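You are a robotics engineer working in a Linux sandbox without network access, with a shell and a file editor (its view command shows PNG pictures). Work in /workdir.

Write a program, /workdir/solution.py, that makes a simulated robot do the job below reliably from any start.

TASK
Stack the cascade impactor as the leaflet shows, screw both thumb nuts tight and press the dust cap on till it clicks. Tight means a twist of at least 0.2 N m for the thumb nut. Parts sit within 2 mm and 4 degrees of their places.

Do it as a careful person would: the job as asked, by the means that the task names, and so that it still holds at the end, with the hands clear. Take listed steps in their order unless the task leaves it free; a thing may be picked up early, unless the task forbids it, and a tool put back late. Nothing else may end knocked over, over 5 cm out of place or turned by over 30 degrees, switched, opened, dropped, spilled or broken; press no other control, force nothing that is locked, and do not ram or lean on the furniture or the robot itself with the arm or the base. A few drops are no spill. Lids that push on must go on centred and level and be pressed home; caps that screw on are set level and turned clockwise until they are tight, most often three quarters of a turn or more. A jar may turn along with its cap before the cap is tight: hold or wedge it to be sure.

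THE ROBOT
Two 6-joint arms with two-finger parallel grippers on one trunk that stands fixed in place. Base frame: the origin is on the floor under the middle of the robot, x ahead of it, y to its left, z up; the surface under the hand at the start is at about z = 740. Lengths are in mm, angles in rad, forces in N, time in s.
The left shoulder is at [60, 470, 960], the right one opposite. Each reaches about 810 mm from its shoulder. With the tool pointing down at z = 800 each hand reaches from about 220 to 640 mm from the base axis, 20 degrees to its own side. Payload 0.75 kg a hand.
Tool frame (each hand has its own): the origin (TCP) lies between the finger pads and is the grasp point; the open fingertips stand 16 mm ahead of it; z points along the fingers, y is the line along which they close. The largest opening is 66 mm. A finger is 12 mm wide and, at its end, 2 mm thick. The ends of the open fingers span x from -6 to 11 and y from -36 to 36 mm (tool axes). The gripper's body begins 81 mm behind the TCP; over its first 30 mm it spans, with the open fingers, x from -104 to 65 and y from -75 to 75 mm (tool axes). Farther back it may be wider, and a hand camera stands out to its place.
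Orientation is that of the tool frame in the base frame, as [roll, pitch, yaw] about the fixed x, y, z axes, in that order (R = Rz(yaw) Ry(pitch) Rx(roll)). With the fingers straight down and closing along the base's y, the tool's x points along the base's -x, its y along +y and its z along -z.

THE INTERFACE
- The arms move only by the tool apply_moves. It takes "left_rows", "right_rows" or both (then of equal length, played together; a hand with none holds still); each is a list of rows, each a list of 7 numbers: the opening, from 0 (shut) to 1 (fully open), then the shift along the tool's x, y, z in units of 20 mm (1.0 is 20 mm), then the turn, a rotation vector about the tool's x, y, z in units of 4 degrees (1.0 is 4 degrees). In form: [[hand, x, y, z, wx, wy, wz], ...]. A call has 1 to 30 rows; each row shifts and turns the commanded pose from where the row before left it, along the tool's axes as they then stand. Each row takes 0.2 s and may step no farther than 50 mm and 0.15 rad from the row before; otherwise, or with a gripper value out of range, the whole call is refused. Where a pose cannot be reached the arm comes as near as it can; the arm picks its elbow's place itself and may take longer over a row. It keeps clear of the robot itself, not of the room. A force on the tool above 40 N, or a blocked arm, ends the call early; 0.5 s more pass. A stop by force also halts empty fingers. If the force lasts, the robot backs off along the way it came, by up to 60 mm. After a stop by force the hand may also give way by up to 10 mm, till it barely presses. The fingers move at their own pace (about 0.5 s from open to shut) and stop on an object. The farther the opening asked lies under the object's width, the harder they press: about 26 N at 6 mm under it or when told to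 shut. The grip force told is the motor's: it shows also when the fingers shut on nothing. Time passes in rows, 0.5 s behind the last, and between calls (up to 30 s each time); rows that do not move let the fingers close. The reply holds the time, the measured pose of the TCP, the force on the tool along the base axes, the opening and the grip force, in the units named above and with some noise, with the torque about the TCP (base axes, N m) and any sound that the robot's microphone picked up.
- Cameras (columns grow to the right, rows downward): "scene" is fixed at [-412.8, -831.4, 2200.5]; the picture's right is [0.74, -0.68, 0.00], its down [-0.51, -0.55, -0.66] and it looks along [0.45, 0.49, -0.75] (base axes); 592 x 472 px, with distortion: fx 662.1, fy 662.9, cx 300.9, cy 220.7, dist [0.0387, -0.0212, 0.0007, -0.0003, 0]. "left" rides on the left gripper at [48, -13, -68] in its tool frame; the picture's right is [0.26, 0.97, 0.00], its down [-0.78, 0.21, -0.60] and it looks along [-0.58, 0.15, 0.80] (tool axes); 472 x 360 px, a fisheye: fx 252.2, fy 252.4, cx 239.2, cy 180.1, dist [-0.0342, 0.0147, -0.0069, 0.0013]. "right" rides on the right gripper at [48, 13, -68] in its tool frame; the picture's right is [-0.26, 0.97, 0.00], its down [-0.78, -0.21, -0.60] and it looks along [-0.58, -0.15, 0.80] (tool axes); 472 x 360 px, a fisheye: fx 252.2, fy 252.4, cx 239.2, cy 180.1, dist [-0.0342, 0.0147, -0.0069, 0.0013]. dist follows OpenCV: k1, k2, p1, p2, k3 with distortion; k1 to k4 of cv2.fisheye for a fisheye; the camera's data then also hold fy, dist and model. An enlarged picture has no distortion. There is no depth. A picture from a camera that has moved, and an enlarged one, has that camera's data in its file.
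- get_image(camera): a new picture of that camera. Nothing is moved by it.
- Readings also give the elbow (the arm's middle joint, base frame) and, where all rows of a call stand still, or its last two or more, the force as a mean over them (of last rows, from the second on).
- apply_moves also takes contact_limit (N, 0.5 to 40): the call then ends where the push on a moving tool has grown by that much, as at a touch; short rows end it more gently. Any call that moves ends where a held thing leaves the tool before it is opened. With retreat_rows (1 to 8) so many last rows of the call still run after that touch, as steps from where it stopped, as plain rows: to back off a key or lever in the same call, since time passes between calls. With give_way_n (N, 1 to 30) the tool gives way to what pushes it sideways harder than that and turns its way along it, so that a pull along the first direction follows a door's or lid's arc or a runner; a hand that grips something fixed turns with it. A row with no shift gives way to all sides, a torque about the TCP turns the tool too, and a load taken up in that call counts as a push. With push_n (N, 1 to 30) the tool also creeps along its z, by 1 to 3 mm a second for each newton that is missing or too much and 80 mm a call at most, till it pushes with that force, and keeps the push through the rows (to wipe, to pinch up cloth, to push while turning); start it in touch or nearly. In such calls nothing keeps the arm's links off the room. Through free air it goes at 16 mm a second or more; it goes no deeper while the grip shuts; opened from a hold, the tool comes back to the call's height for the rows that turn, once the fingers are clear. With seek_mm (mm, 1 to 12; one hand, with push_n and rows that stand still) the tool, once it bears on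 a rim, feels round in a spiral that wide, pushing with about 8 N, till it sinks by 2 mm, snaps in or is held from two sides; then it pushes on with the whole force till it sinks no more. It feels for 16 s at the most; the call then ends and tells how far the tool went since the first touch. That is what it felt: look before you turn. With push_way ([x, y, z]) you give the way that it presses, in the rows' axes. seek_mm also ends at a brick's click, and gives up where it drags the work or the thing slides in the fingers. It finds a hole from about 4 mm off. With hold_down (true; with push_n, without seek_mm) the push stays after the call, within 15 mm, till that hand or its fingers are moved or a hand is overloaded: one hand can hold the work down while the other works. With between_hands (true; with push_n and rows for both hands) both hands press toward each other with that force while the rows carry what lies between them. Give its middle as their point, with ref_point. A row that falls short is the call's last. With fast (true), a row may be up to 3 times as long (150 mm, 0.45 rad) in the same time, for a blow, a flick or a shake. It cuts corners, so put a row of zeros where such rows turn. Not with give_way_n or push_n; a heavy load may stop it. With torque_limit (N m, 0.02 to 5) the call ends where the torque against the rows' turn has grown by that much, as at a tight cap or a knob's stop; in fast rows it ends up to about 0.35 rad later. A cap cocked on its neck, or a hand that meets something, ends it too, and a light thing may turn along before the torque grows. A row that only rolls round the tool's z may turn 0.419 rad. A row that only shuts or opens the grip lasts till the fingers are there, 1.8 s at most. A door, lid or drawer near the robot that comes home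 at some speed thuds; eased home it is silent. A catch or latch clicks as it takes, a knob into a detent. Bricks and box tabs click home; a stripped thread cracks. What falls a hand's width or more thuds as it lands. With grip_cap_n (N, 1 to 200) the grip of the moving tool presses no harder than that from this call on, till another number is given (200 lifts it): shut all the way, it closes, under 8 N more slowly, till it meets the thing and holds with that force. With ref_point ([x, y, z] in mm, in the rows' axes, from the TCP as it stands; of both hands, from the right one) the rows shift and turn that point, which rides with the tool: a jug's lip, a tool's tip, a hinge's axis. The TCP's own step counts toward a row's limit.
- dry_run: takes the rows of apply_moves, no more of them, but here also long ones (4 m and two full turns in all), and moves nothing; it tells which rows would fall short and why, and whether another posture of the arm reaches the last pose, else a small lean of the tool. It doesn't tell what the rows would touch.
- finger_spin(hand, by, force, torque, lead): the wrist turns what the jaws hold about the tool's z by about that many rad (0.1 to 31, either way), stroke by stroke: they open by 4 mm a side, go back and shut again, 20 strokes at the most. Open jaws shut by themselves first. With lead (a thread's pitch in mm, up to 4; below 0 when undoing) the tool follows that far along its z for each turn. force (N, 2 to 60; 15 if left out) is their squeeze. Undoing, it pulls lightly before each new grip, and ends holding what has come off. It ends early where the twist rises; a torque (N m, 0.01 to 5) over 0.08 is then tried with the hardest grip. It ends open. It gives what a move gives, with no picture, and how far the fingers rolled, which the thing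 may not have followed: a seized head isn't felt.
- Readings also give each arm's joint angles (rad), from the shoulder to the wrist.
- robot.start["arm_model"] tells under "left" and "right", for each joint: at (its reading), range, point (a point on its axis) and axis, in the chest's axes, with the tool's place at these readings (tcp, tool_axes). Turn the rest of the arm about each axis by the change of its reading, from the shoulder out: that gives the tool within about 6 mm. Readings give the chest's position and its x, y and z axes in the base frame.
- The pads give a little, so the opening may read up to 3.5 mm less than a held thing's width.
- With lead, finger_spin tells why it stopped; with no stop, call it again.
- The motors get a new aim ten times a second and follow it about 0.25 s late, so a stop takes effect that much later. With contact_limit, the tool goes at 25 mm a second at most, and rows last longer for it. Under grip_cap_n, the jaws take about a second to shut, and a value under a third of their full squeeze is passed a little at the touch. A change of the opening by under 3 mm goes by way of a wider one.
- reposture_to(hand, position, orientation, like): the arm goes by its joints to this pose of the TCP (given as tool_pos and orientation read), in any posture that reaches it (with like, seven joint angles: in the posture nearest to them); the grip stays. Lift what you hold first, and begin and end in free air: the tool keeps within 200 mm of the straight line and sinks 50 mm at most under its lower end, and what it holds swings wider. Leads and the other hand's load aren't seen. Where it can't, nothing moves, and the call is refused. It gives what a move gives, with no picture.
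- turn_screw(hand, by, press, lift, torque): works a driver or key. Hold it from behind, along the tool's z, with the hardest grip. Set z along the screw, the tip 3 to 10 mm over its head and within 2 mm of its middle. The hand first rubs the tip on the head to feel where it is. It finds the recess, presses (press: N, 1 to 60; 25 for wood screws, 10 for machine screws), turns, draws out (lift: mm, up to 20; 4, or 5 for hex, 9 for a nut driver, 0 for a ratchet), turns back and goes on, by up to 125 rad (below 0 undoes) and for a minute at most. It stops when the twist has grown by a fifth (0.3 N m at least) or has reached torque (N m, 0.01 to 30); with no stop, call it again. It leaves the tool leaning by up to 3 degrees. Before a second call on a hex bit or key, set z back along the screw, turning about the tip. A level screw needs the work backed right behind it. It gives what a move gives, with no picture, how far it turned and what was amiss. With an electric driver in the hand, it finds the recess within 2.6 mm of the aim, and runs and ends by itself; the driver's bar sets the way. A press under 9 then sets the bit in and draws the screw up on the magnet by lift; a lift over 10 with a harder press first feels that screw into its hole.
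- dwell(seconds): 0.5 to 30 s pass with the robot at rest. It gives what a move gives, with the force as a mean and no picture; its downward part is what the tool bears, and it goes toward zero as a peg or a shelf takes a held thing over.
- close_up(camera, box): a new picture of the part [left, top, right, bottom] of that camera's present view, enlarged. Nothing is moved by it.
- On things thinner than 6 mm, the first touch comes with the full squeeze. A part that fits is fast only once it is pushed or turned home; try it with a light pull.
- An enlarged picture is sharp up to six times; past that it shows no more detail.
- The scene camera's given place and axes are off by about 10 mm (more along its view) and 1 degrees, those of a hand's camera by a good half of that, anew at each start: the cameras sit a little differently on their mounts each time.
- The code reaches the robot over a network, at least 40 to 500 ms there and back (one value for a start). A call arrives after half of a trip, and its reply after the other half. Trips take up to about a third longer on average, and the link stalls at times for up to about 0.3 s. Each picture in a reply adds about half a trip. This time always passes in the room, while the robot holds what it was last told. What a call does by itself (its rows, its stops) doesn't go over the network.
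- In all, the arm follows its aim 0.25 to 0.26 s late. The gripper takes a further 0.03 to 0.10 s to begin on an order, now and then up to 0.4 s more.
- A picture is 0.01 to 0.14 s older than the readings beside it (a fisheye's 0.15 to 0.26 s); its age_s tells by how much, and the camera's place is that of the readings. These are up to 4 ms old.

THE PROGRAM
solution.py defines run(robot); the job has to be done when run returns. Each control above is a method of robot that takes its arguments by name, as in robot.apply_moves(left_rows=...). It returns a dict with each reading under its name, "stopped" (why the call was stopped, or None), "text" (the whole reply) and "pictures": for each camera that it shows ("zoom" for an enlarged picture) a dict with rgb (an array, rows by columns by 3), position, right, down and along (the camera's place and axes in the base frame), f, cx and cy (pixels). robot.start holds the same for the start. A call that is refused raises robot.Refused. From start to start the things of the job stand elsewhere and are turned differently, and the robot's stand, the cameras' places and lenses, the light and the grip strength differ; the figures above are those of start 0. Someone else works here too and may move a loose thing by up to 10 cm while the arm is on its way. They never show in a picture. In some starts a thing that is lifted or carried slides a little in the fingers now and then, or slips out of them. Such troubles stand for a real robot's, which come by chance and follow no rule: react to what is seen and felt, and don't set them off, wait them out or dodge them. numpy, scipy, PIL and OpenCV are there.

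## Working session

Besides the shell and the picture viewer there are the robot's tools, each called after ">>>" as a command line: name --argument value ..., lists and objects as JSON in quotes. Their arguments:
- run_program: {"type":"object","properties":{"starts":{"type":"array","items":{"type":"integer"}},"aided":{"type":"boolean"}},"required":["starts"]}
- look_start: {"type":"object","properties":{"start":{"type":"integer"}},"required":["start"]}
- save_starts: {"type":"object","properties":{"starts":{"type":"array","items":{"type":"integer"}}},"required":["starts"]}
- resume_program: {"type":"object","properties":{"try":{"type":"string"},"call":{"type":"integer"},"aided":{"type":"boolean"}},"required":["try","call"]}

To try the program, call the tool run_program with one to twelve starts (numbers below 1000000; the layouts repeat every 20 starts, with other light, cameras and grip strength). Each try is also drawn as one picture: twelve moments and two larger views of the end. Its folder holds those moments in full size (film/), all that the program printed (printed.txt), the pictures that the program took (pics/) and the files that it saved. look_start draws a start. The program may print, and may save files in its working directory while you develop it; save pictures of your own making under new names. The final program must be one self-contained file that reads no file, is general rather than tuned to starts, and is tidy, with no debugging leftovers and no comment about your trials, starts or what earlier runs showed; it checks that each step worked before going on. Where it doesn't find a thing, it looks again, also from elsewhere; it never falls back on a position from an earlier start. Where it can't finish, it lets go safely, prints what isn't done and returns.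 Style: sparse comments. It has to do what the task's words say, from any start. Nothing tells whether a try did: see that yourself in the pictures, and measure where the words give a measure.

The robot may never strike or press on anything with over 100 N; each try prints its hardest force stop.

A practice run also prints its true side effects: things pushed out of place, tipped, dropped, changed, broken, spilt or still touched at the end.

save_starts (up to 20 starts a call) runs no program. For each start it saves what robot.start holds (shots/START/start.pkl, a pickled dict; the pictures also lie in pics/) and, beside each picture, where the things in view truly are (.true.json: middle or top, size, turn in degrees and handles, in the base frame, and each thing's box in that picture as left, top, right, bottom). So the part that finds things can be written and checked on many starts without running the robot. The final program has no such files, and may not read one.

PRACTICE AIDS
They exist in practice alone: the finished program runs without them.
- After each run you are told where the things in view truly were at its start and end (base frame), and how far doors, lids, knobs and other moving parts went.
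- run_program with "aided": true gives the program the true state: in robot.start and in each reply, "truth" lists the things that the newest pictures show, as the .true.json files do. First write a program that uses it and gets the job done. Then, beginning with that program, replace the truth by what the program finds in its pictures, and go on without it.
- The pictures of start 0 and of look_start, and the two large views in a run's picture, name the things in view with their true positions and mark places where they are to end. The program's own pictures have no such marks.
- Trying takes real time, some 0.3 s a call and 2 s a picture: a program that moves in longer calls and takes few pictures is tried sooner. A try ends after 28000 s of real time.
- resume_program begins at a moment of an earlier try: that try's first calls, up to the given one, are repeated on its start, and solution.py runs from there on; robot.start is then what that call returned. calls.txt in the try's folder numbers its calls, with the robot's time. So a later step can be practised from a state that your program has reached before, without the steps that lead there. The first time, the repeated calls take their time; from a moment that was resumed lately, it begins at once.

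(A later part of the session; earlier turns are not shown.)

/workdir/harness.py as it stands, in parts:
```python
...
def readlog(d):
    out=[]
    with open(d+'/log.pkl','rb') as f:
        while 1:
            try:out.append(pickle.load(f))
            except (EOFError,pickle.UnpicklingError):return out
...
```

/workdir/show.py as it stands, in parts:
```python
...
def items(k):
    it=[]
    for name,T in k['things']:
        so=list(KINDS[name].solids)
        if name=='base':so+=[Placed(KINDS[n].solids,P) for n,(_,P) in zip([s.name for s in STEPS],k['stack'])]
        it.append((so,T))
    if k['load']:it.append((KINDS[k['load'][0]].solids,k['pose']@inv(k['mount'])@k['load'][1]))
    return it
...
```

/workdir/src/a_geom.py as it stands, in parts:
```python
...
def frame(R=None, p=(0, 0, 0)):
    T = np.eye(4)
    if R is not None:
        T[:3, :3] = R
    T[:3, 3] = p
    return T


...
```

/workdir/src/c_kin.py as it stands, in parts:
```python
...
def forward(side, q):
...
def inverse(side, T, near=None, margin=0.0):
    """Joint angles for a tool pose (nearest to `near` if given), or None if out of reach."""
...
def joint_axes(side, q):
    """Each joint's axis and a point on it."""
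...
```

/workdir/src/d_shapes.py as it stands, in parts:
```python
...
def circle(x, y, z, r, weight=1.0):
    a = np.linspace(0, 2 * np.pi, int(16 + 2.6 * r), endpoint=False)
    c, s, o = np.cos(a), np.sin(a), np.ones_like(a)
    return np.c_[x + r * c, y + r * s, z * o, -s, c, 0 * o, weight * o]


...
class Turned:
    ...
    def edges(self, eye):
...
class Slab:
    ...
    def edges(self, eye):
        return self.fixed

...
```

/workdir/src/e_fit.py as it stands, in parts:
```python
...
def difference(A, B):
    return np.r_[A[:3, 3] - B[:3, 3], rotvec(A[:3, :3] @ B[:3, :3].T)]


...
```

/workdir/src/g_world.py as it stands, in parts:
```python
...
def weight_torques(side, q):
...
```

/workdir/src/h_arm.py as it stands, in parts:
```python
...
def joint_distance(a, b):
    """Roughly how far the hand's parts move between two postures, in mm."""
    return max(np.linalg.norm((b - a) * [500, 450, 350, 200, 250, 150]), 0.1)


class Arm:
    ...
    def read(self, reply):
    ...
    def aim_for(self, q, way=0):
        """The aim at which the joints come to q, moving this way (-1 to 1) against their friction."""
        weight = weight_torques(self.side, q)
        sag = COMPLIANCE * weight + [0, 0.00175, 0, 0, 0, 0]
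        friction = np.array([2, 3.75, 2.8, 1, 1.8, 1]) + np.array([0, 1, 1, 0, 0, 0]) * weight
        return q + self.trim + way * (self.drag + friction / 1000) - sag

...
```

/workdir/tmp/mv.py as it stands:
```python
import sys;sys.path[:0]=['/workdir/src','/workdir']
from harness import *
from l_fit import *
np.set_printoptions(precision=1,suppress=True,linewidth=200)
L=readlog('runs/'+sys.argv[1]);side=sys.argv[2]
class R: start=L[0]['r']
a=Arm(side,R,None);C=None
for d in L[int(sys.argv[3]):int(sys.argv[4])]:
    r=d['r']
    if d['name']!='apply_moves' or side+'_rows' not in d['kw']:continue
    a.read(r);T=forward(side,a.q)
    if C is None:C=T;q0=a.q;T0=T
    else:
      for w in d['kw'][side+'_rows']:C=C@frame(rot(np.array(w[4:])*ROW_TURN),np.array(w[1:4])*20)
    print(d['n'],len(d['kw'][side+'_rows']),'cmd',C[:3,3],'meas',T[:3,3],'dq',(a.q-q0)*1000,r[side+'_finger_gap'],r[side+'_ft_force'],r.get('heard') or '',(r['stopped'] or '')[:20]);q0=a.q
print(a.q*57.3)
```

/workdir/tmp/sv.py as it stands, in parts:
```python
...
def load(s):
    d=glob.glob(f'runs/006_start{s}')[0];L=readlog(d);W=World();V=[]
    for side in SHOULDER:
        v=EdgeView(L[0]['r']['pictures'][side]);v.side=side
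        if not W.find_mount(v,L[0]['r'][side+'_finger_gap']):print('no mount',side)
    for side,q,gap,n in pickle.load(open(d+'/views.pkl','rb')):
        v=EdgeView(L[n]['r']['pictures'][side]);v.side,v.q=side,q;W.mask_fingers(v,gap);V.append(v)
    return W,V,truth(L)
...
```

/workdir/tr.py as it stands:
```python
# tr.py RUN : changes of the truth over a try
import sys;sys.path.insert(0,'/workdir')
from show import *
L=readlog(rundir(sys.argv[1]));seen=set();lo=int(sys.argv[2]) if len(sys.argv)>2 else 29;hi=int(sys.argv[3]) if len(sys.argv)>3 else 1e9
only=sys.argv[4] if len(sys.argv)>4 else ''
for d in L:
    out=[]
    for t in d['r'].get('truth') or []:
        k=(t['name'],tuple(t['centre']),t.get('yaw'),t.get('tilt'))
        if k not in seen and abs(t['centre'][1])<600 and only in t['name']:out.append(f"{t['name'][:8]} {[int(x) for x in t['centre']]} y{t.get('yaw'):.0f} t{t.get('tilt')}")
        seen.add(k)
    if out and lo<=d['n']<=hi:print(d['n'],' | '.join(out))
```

```bash
cd /workdir && export OMP_NUM_THREADS=1 && python tmp/mv.py 021_start1 right 432 445 | cut -c1-130; python tmp/mv.py 021_start0 left 632 642 | cut -c1-130; python tr.py 021_start1 436 446; cat > tmp/st.py <<'E'
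import sys,glob,re;sys.path[:0]=['/workdir/src','/workdir']
from harness import *
from l_fit import *
rows=[]
for d in sorted(glob.glob('runs/'+sys.argv[1]+'*')):
  L=readlog(d)
  class R: start=L[0]['r']
  for l in open(d+'/out.txt'):
    w=l.split();n=int(w[0])
    if w[1] in('above','at'):
        side=[k for k in L[n]['kw']][0][:-5];a=Arm(side,R,None);a.read(L[n]['r'])
        e=np.array(re.findall(r'\[([^\]]*)\]',l)[0].split(),float);k=0
        while L[n-k]['name']=='apply_moves' and len(L[n-k]['kw'].get(side+'_rows',[]))<9:k+=1
        rows.append([*a.q,np.linalg.norm(e[:2]),abs(e[2]),k])
rows=np.array(rows)
for j,edges in((2,[0,.5,.6,.7,.8,1,1.4,1.8,3]),(4,[0,.45,.6,.8,1.2,3])):
  for a,b in zip(edges,edges[1:]):
    m=(rows[:,j]>=a)&(rows[:,j]<b)
    if m.any():print('q%d'%j,a,b,m.sum(),rows[m,6:].mean(0).round(2),rows[m,6:].max(0).round(1))
E
python tmp/st.py 021
```

```text
432 5 cmd [ 443.4 -102.7  949.1] meas [ 443.4 -102.7  949.1] dq [0. 0. 0. 0. 0. 0.] 36.4 [2.1, 2.1, -0.9]  
433 6 cmd [ 443.5 -102.8  949.4] meas [ 442.7 -104.1  948.5] dq [ 0.1 -0.5  2.6 -3.2  4.5 -1.8] 36.4 [-2.4, -3.0, -1.4]  
434 2 cmd [ 443.5 -102.8  949.4] meas [ 442.6 -104.1  948.6] dq [ 0.1 -0.4  0.3 -0.   0.   0.1] 25.5 [-1.6, -2.0, -0.4]  
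435 22 cmd [ 447.9 -108.3  948.6] meas [ 446.8 -109.2  948.1] dq [  -9.6    3.7   -5.2   -7.7    7.5 2596.6] 25.5 [1.3, 1.3, 1.3] 
436 2 cmd [ 447.9 -108.3  948.6] meas [ 446.7 -109.   948.2] dq [ 0.2  1.1 -2.2  0.7  2.   4.2] 36.4 [2.6, 3.6, 1.3]  
437 23 cmd [ 443.5 -102.8  949.4] meas [ 442.8 -103.4  948.2] dq [    9.5    -2.4     4.7     8.9    -9.8 -2601. ] 36.4 [-2.8, -1.
439 6 cmd [ 443.5 -102.7  948.8] meas [ 442.8 -103.1  953.4] dq [ 0.6 -5.1 -8.3 -0.6  8.2  0.8] 36.4 [-5.4, -4.7, -2.2]  
440 7 cmd [ 443.6 -102.8  948.5] meas [ 442.8 -103.9  951.8] dq [-1.   0.1  5.1 -0.3 -2.8 -3.4] 36.4 [-4.4, -4.6, -2.2]  
441 6 cmd [ 443.5 -102.8  948. ] meas [ 443.3 -103.4  952.5] dq [ 0.5 -0.4 -1.6 -1.2 -1.9  0.8] 36.4 [-4.8, -4.8, -2.0]  
442 2 cmd [ 443.5 -102.8  948. ] meas [ 441.3 -102.4  953.2] dq [ 3.5 -0.2 -1.9  1.1  5.9  1.6] 17.4 [-4.4, -3.4, 0.3]  
444 2 cmd [ 443.5 -102.8  948. ] meas [ 441.6 -102.3  953.3] dq [-0.2  1.3 -2.6 -0.   1.3 -0.1] 17.4 [-4.3, -3.4, -1.6]  
[ 42.2  36.1  56.8   4.6  85.7 -73.3]
632 2 cmd [439.9  16.4 948.7] meas [439.9  16.4 948.7] dq [0. 0. 0. 0. 0. 0.] 25.4 [-3.9, 6.0, 0.1]  
633 18 cmd [440.7  14.9 954.7] meas [439.4  14.3 955. ] dq [ 206.7   39.8  -73.5 -634.    63.9 2306.4] 25.4 [2.3, -2.8, 0.2]  
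634 2 cmd [440.7  14.9 954.7] meas [439.3  13.9 955.3] dq [ 0.9 -0.9  1.9 -4.8 -2.4  2.6] 36.3 [3.2, -2.1, -0.6]  
635 19 cmd [439.9  16.4 948.7] meas [440.4  16.  956. ] dq [ -207.7   -50.3    70.    640.2   -62.9 -2305.6] 36.3 [-5.7, 7.9, -1.8
637 7 cmd [440.6  16.3 947.9] meas [440.6  13.9 952. ] dq [ -0.5  15.  -15.6  -4.1   4.    1.8] 36.3 [1.2, -1.2, 1.0]  
638 6 cmd [440.9  16.5 948.3] meas [440.3  16.  948.8] dq [0.5 2.9 4.4 3.3 5.4 2. ] 36.3 [-3.0, 3.6, -0.7]  
639 5 cmd [440.9  16.6 948.3] meas [440.7  14.  954.9] dq [ -1.1  -2.3 -14.7  -1.1   3.7  -5. ] 36.3 [-2.1, 2.5, -0.7]  
640 2 cmd [440.9  16.6 948.3] meas [447.2  18.6 955.1] dq [11.  -1.8  4.4  7.7 -6.8  4.7] 17.5 [3.4, -3.9, 3.8]  
641 2 cmd [440.9  16.6 948.3] meas [447.1  18.5 955.1] dq [-0.3  0.2 -0.3  0.   0.2 -0.2] 17.5 [3.6, -3.7, 4.7]  
[-54.4  46.4  39.6  15.1  83.8 -66.3]
442 impactor [399, -100, 834] y-9 t0 | filter h [399, -99, 783] y-17 t0 | collecti [400, -101, 843] y60 t0 | jet stag [400, -100, 806] y-140 t0 | collecti [400, -99, 794] y98 t0 | jet stag [400, -100, 831] y18 t0 | collecti [400, -100, 819] y155 t0 | jet stag [400, -101, 856] y-78 t0 | collecti [399, -101, 868] y93 t0 | jet stag [399, -101, 881] y-88 t0 | inlet co [399, -101, 913] y-104 t0 | yoke bar [399, -100, 913] y-9 t0 | thumb nu [446, -107, 926] y100 t0
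q2 0 0.5 4 [2.12 9.77 6.  ] [ 2.4 13.7  6. ]
q2 0.5 0.6 2 [0.86 4.4  6.  ] [1.1 5.  6. ]
q2 0.6 0.7 5 [ 0.52 26.1   3.8 ] [ 1.1 35.6  6. ]
q2 0.7 0.8 4 [ 0.73 13.75  6.  ] [ 1.6 20.9 13. ]
q2 0.8 1 30 [0.64 6.31 3.27] [ 2.4 33.4  6. ]
q2 1 1.4 52 [0.52 8.18 3.33] [ 2.1 34.9  6. ]
q2 1.4 1.8 69 [0.51 7.14 3.13] [ 2.1 35.1  6. ]
q2 1.8 3 63 [0.67 1.71 2.92] [2.7 7.9 6. ]
q4 0 0.45 11 [0.79 4.85 4.  ] [ 2.1 13.6  6. ]
q4 0.45 0.6 10 [0.47 6.52 3.8 ] [ 0.8 14.9  6. ]
q4 0.6 0.8 57 [0.63 3.41 3.14] [ 2.7 14.3  6. ]
q4 0.8 1.2 113 [0.64 7.13 3.25] [ 2.4 35.1  6. ]
q4 1.2 3 38 [0.45 8.69 3.21] [ 1.6 35.6 13. ]
```

```bash
cd /workdir && export OMP_NUM_THREADS=1 && cat > tmp/jd.py <<'E'
# joint-space aims and results for all calls (until sync is lost)
import sys,glob,re,pickle;sys.path[:0]=['/workdir/src','/workdir']
from harness import *
from l_fit import *
out=[]
for d in sorted(glob.glob('runs/'+sys.argv[1]+'*')):
  L=readlog(d)
  class R: start=L[0]['r']
  for side in SHOULDER:
    a=Arm(side,R,None);C=None
    for x in L[1:]:
        if x['name']=='get_image':continue
        q0=a.q;a.read(x['r'])
        if x['name']=='reposture_to' and x['kw']['hand']==side:C=frame(Rotation.from_euler('xyz',x['kw']['orientation']).as_matrix(),x['kw']['position'])
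        if x['name']=='apply_moves' and side+'_rows' in x['kw'] and C is not None:
            A=[inverse(side,C,q0,-.2)]
            for w in x['kw'][side+'_rows']:
                C=C@frame(rot(np.array(w[4:])*ROW_TURN),np.array(w[1:4])*20);A.append(inverse(side,C,A[-1] if A[-1] is not None else q0,-.2))
            if x['r']['stopped']:C=None
            elif all(v is not None for v in A):
                ax,pt=joint_axes(side,a.q);p=forward(side,a.q)[:3,3]
                tau=(np.cross(p-pt,a.force)/1000+a.torque);tau=(tau*ax).sum(1)
                out.append(dict(run=d.split('_')[-1],n=x['n'],side=side,q0=q0,q=a.q,A=np.array(A),tau=tau,gap=a.gap,w=weight_torques(side,a.q),ff=x['r'][side+'_finger_force']))
pickle.dump(out,open('tmp/jd.pkl','wb'));print(len(out))
E
python tmp/jd.py 021; python - <<'E'
import pickle,numpy as np
np.set_printoptions(precision=1,suppress=True,linewidth=200)
D=pickle.load(open('/workdir/tmp/jd.pkl','rb'))
for x in D:
    if x['run']=='start1' and 431<=x['n']<=441 and len(x['A'])<10 and len(x['A'])>3:
        print(x['n'],'sh',(x['A'][:,1]-x['q0'][1])*1e3,'->%.1f'%((x['q']-x['q0'])[1]*1e3),' el',(x['A'][:,2]-x['q0'][2])*1e3,'->%.1f'%((x['q']-x['q0'])[2]*1e3),x['tau'][1:3])
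E
```

```text
4350
431 sh [-33.7 -39.8 -48.7 -49.4 -49.4 -35.1] ->-7.4  el [18.5  7.1 26.9 32.4 32.4 20.1] ->14.2 [1.1 1.2]
432 sh [-27.8 -40.5 -44.4 -43.  -43.  -28.3] ->-0.5  el [ 5.9  7.1 16.7 18.1 18.1  5.9] ->-6.5 [ 0.5 -0.3]
433 sh [-27.8 -41.3 -46.4 -44.4 -43.6 -43.6 -28.3] ->-0.5  el [12.4  7.1 19.  23.2 24.6 24.6 12.4] ->2.6 [0.7 1.1]
439 sh [-29.9 -41.4 -47.1 -45.5 -44.9 -44.9 -29.5] ->-5.1  el [12.2  7.1 19.7 24.2 25.9 25.9 13.6] ->-8.3 [1. 2.]
440 sh [-24.4 -40.5 -44.6 -41.6 -39.5 -38.7 -38.7 -23.8] ->0.1  el [21.9  7.1 21.5 28.3 32.7 34.2 34.2 21.9] ->5.1 [1.1 1.9]
441 sh [-23.9 -39.1 -41.8 -38.4 -37.1 -37.1 -23. ] ->-0.4  el [16.8  7.1 21.4 27.  29.1 29.1 16.8] ->-1.6 [1. 2.]
```

```bash
cd /workdir && export OMP_NUM_THREADS=1 && cat > tmp/jd2.py <<'E'
import pickle,numpy as np,sys,cv2
sys.path[:0]=['/workdir/src','/workdir']
from l_fit import *
np.set_printoptions(precision=2,suppress=True,linewidth=200)
D=pickle.load(open('/workdir/tmp/jd.pkl','rb'))
for j in range(6):
    X=[];Y=[]
    for a,b in zip(D,D[1:]):
        if a['run']==b['run'] and a['side']==b['side'] and 0<b['n']-a['n']<3 and joint_distance(a['q'],b['q'])<12 and a['q'][2]>.8 and a['q'][4]>.6:
            X.append(b['tau'][j]-a['tau'][j]);Y.append(((b['A'][-1]-b['q'])-(a['A'][-1]-a['q']))[j]*1e3)
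    X,Y=np.array(X),np.array(Y);k=X@Y/(X@X);print(j,len(X),'k %.2f inv %.2f sdY %.2f res %.2f sdX %.2f'%(k,Y@Y/(X@Y),Y.std(),(Y-k*X).std(),X.std()))
im=np.full((840,1200,3),255,np.uint8);col=[(255,0,0),(0,160,0),(0,0,255)]
for r,(run,side) in enumerate([('start1','right'),('start0','left'),('start6','left')]):
  for x in D:
    if x['run']==run and x['side']==side:
        true=x['q']-COMPLIANCE*x['w']-[0,.00175,0,0,0,0]-COMPLIANCE*x['tau']
        e=difference(forward(side,true),forward(side,x['A'][-1]))*[1,1,1,1e3,1e3,1e3]
        for k in range(6):cv2.circle(im,(int(x['n']*.55)+600*(k//3),int(140+280*r-e[k]*(8 if k<3 else 3))),1,col[k%3],-1)
  for v in(-80,0,80):cv2.line(im,(0,140+280*r+v),(1200,140+280*r+v),(150,150,150))
cv2.imwrite('/workdir/tmp/a.png',im[...,::-1])
E
python tmp/jd2.py
```

```text
0 1527 k -0.18 inv -35.06 sdY 1.20 res 1.20 sdX 0.48
1 1527 k -1.03 inv -10.49 sdY 2.81 res 2.67 sdX 0.86
2 1527 k -0.90 inv -17.63 sdY 4.11 res 4.00 sdX 1.03
3 1527 k -3.20 inv -98.25 sdY 3.32 res 3.27 sdX 0.19
4 1527 k -1.37 inv -27.88 sdY 3.61 res 3.52 sdX 0.58
5 1527 k -63.31 inv -201.49 sdY 5.68 res 4.71 sdX 0.05
```

View /workdir/tmp/a.png

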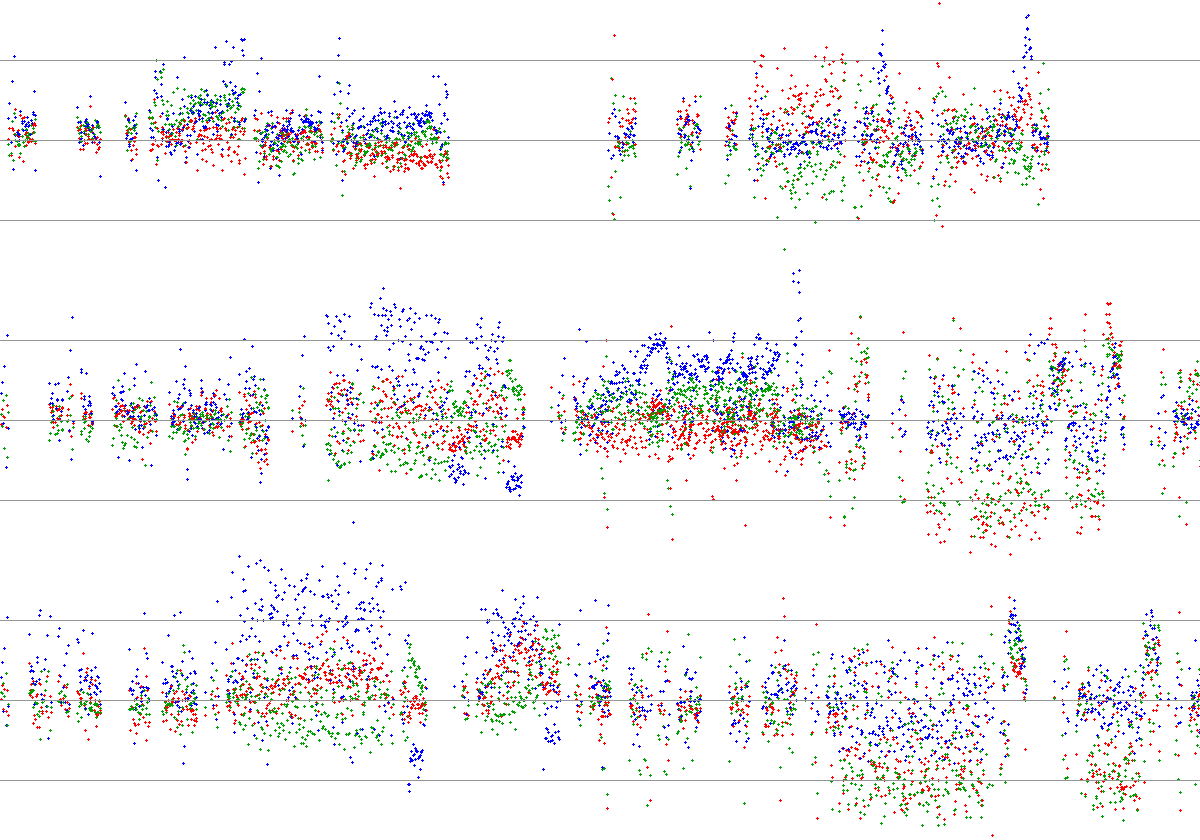

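```bash
cd /workdir && export OMP_NUM_THREADS=1 && cat > tmp/jd3.py <<'E'
import sys,glob,re,pickle;sys.path[:0]=['/workdir/src','/workdir']
from harness import *
from l_fit import *
np.set_printoptions(precision=1,suppress=True,linewidth=200)
def mk(mode):
    def f(w):
        w=np.array(w)
        if mode.startswith('r'):w=np.round(w,int(mode[1]))
        v=w[4:]*ROW_TURN;t=w[1:4]*20
        if mode=='after':t=rot(v)@t
        if mode=='half':t=rot(v/2)@t
        return frame(rot(v),t)
    return f
for d,side,marks in (('021_start1','right',[(30,60),(315,335),(360,385),(385,415),(415,442),(690,720),(760,790)]),('021_start0','left',[(60,100),(300,345),(370,396),(480,530),(590,640),(700,760),(850,900),(1100,1150),(1300,1400)])):
  L=readlog('runs/'+d)
  class R: start=L[0]['r']
  a=Arm(side,R,None);Q={}
  for x in L[1:]:
    if x['name']!='get_image':a.read(x['r']);Q[x['n']]=forward(side,a.aim_for(a.q))
  for mode in ('mine','after','r2','r3'):
    f=mk(mode);C=None;E={}
    for x in L[1:]:
        if x['name']=='reposture_to' and x['kw']['hand']==side:C=frame(Rotation.from_euler('xyz',x['kw']['orientation']).as_matrix(),x['kw']['position'])
        if x['name']=='apply_moves' and side+'_rows' in x['kw'] and C is not None:
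            for w in x['kw'][side+'_rows']:C=C@f(w)
            if x['r']['stopped']:C=None
            else:E[x['n']]=difference(Q[x['n']],C)*[1,1,1,1e3,1e3,1e3]
    print(d,mode,np.sqrt(np.mean(np.square(list(E.values())),0)))
    if mode=='mine':
      for lo,hi in marks:print('   ',lo,np.mean([e for n,e in E.items() if lo<=n<=hi],0))
E
python tmp/jd3.py 2>/dev/null; sed -n '436,441p' runs/021_start1/calls.txt | cut -c1-200
```

```text
021_start1 mine [ 1.5  1.7  3.2  5.3  5.  11.3]
    30 [ 0.4 -0.2  1.   1.2 -0.6  0.9]
    315 [ 0.1  2.7  0.8  1.8 -3.3  0.1]
    360 [-1.2  3.1  2.1  2.5 -0.2  0.2]
    385 [-0.7  2.6  3.5  4.3  1.1  2.5]
    415 [-1.2  2.7  5.   5.7  3.1  2.7]
    690 [-1.   0.4  2.3  3.2 -2.6 -0.6]
    760 [-2.6 -0.3  2.4  4.6 -5.5 29.6]
021_start1 after [45.5 19.5 75.4  5.3  5.  11.3]
021_start1 r2 [ 4.8  4.1  4.1  6.   9.4 12.6]
021_start1 r3 [ 1.4  1.5  3.2  5.1  5.1 11.5]
021_start0 mine [ 1.2  1.7  5.4  5.9  6.1 11.9]
    60 [ 0.8  0.   2.3 -0.5 -3.2  3.3]
    300 [ 0.3 -0.9  0.9 -3.9 -1.3 -0.5]
    370 [ 1.1  0.3  0.2 -3.7 -0.7  0.5]
    480 [-1.1  0.2 -0.7  0.6  4.2 -1.1]
    590 [ 0.8 -0.5  3.7 -4.5 -3.6  1. ]
    700 [-1.  -0.3  6.9 -8.1 -7.9 -2.2]
    850 [ 0.  -0.2  3.1 -3.1 -3.  -1.6]
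    1100 [-0.9  1.3  3.9 -2.2 -1.3  3. ]
    1300 [-1.   2.7  6.5  4.4 -5.4 16.1]
021_start0 after [37.3 22.2 19.3  5.9  6.1 11.9]
021_start0 r2 [ 5.4  7.3  5.5 15.4 11.6 47.9]
021_start0 r3 [ 1.4  1.5  5.2  5.8  6.9 11.5]
436 921.5 s apply_moves
437 926.8 s apply_moves
438 926.8 s get_image
439 929.0 s apply_moves
440 931.0 s apply_moves
441 932.9 s apply_moves
```

```bash
cd /workdir && wc -l src/*.py && cat tmp/full.py && cat res.py
```

```text
   33 src/a_geom.py
   53 src/b_cam.py
   65 src/c_kin.py
  181 src/d_shapes.py
  125 src/e_fit.py
  118 src/f_colour.py
  286 src/g_world.py
  142 src/h_arm.py
   99 src/i_plan.py
  216 src/j_hand.py
  174 src/k_job.py
  259 src/l_fit.py
 1751 total
import sys,glob;sys.path[:0]=['/workdir/src','/workdir']
from harness import *
import l_fit
def run(robot):
    l_fit.run(Logged(robot))
# res.py STATEGLOB -> writes solution.py that resumes from that state; prints the call number
import sys,glob,re
f=glob.glob('/workdir/runs/'+sys.argv[1])[0];n=int(re.search(r'_(\d+)\.pkl',f).group(1));d=f.rsplit('/',1)[0]
from harness import readlog
off=len(open(d+'/calls.txt').read().strip().split('\n'))-(len(readlog(d))-1)
open('/workdir/solution.py','w').write(f'''import sys;sys.path[:0]=['/workdir/src','/workdir']
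from harness import *
from l_fit import *
def run(robot):
    job=restore({f!r},Logged(robot));job.world.base.solids[:4]=SHAPES['base']
    {sys.argv[2] if len(sys.argv)>2 else 'pass'}
    job.work()
''');print(d.split('/')[-1],n+off)
```

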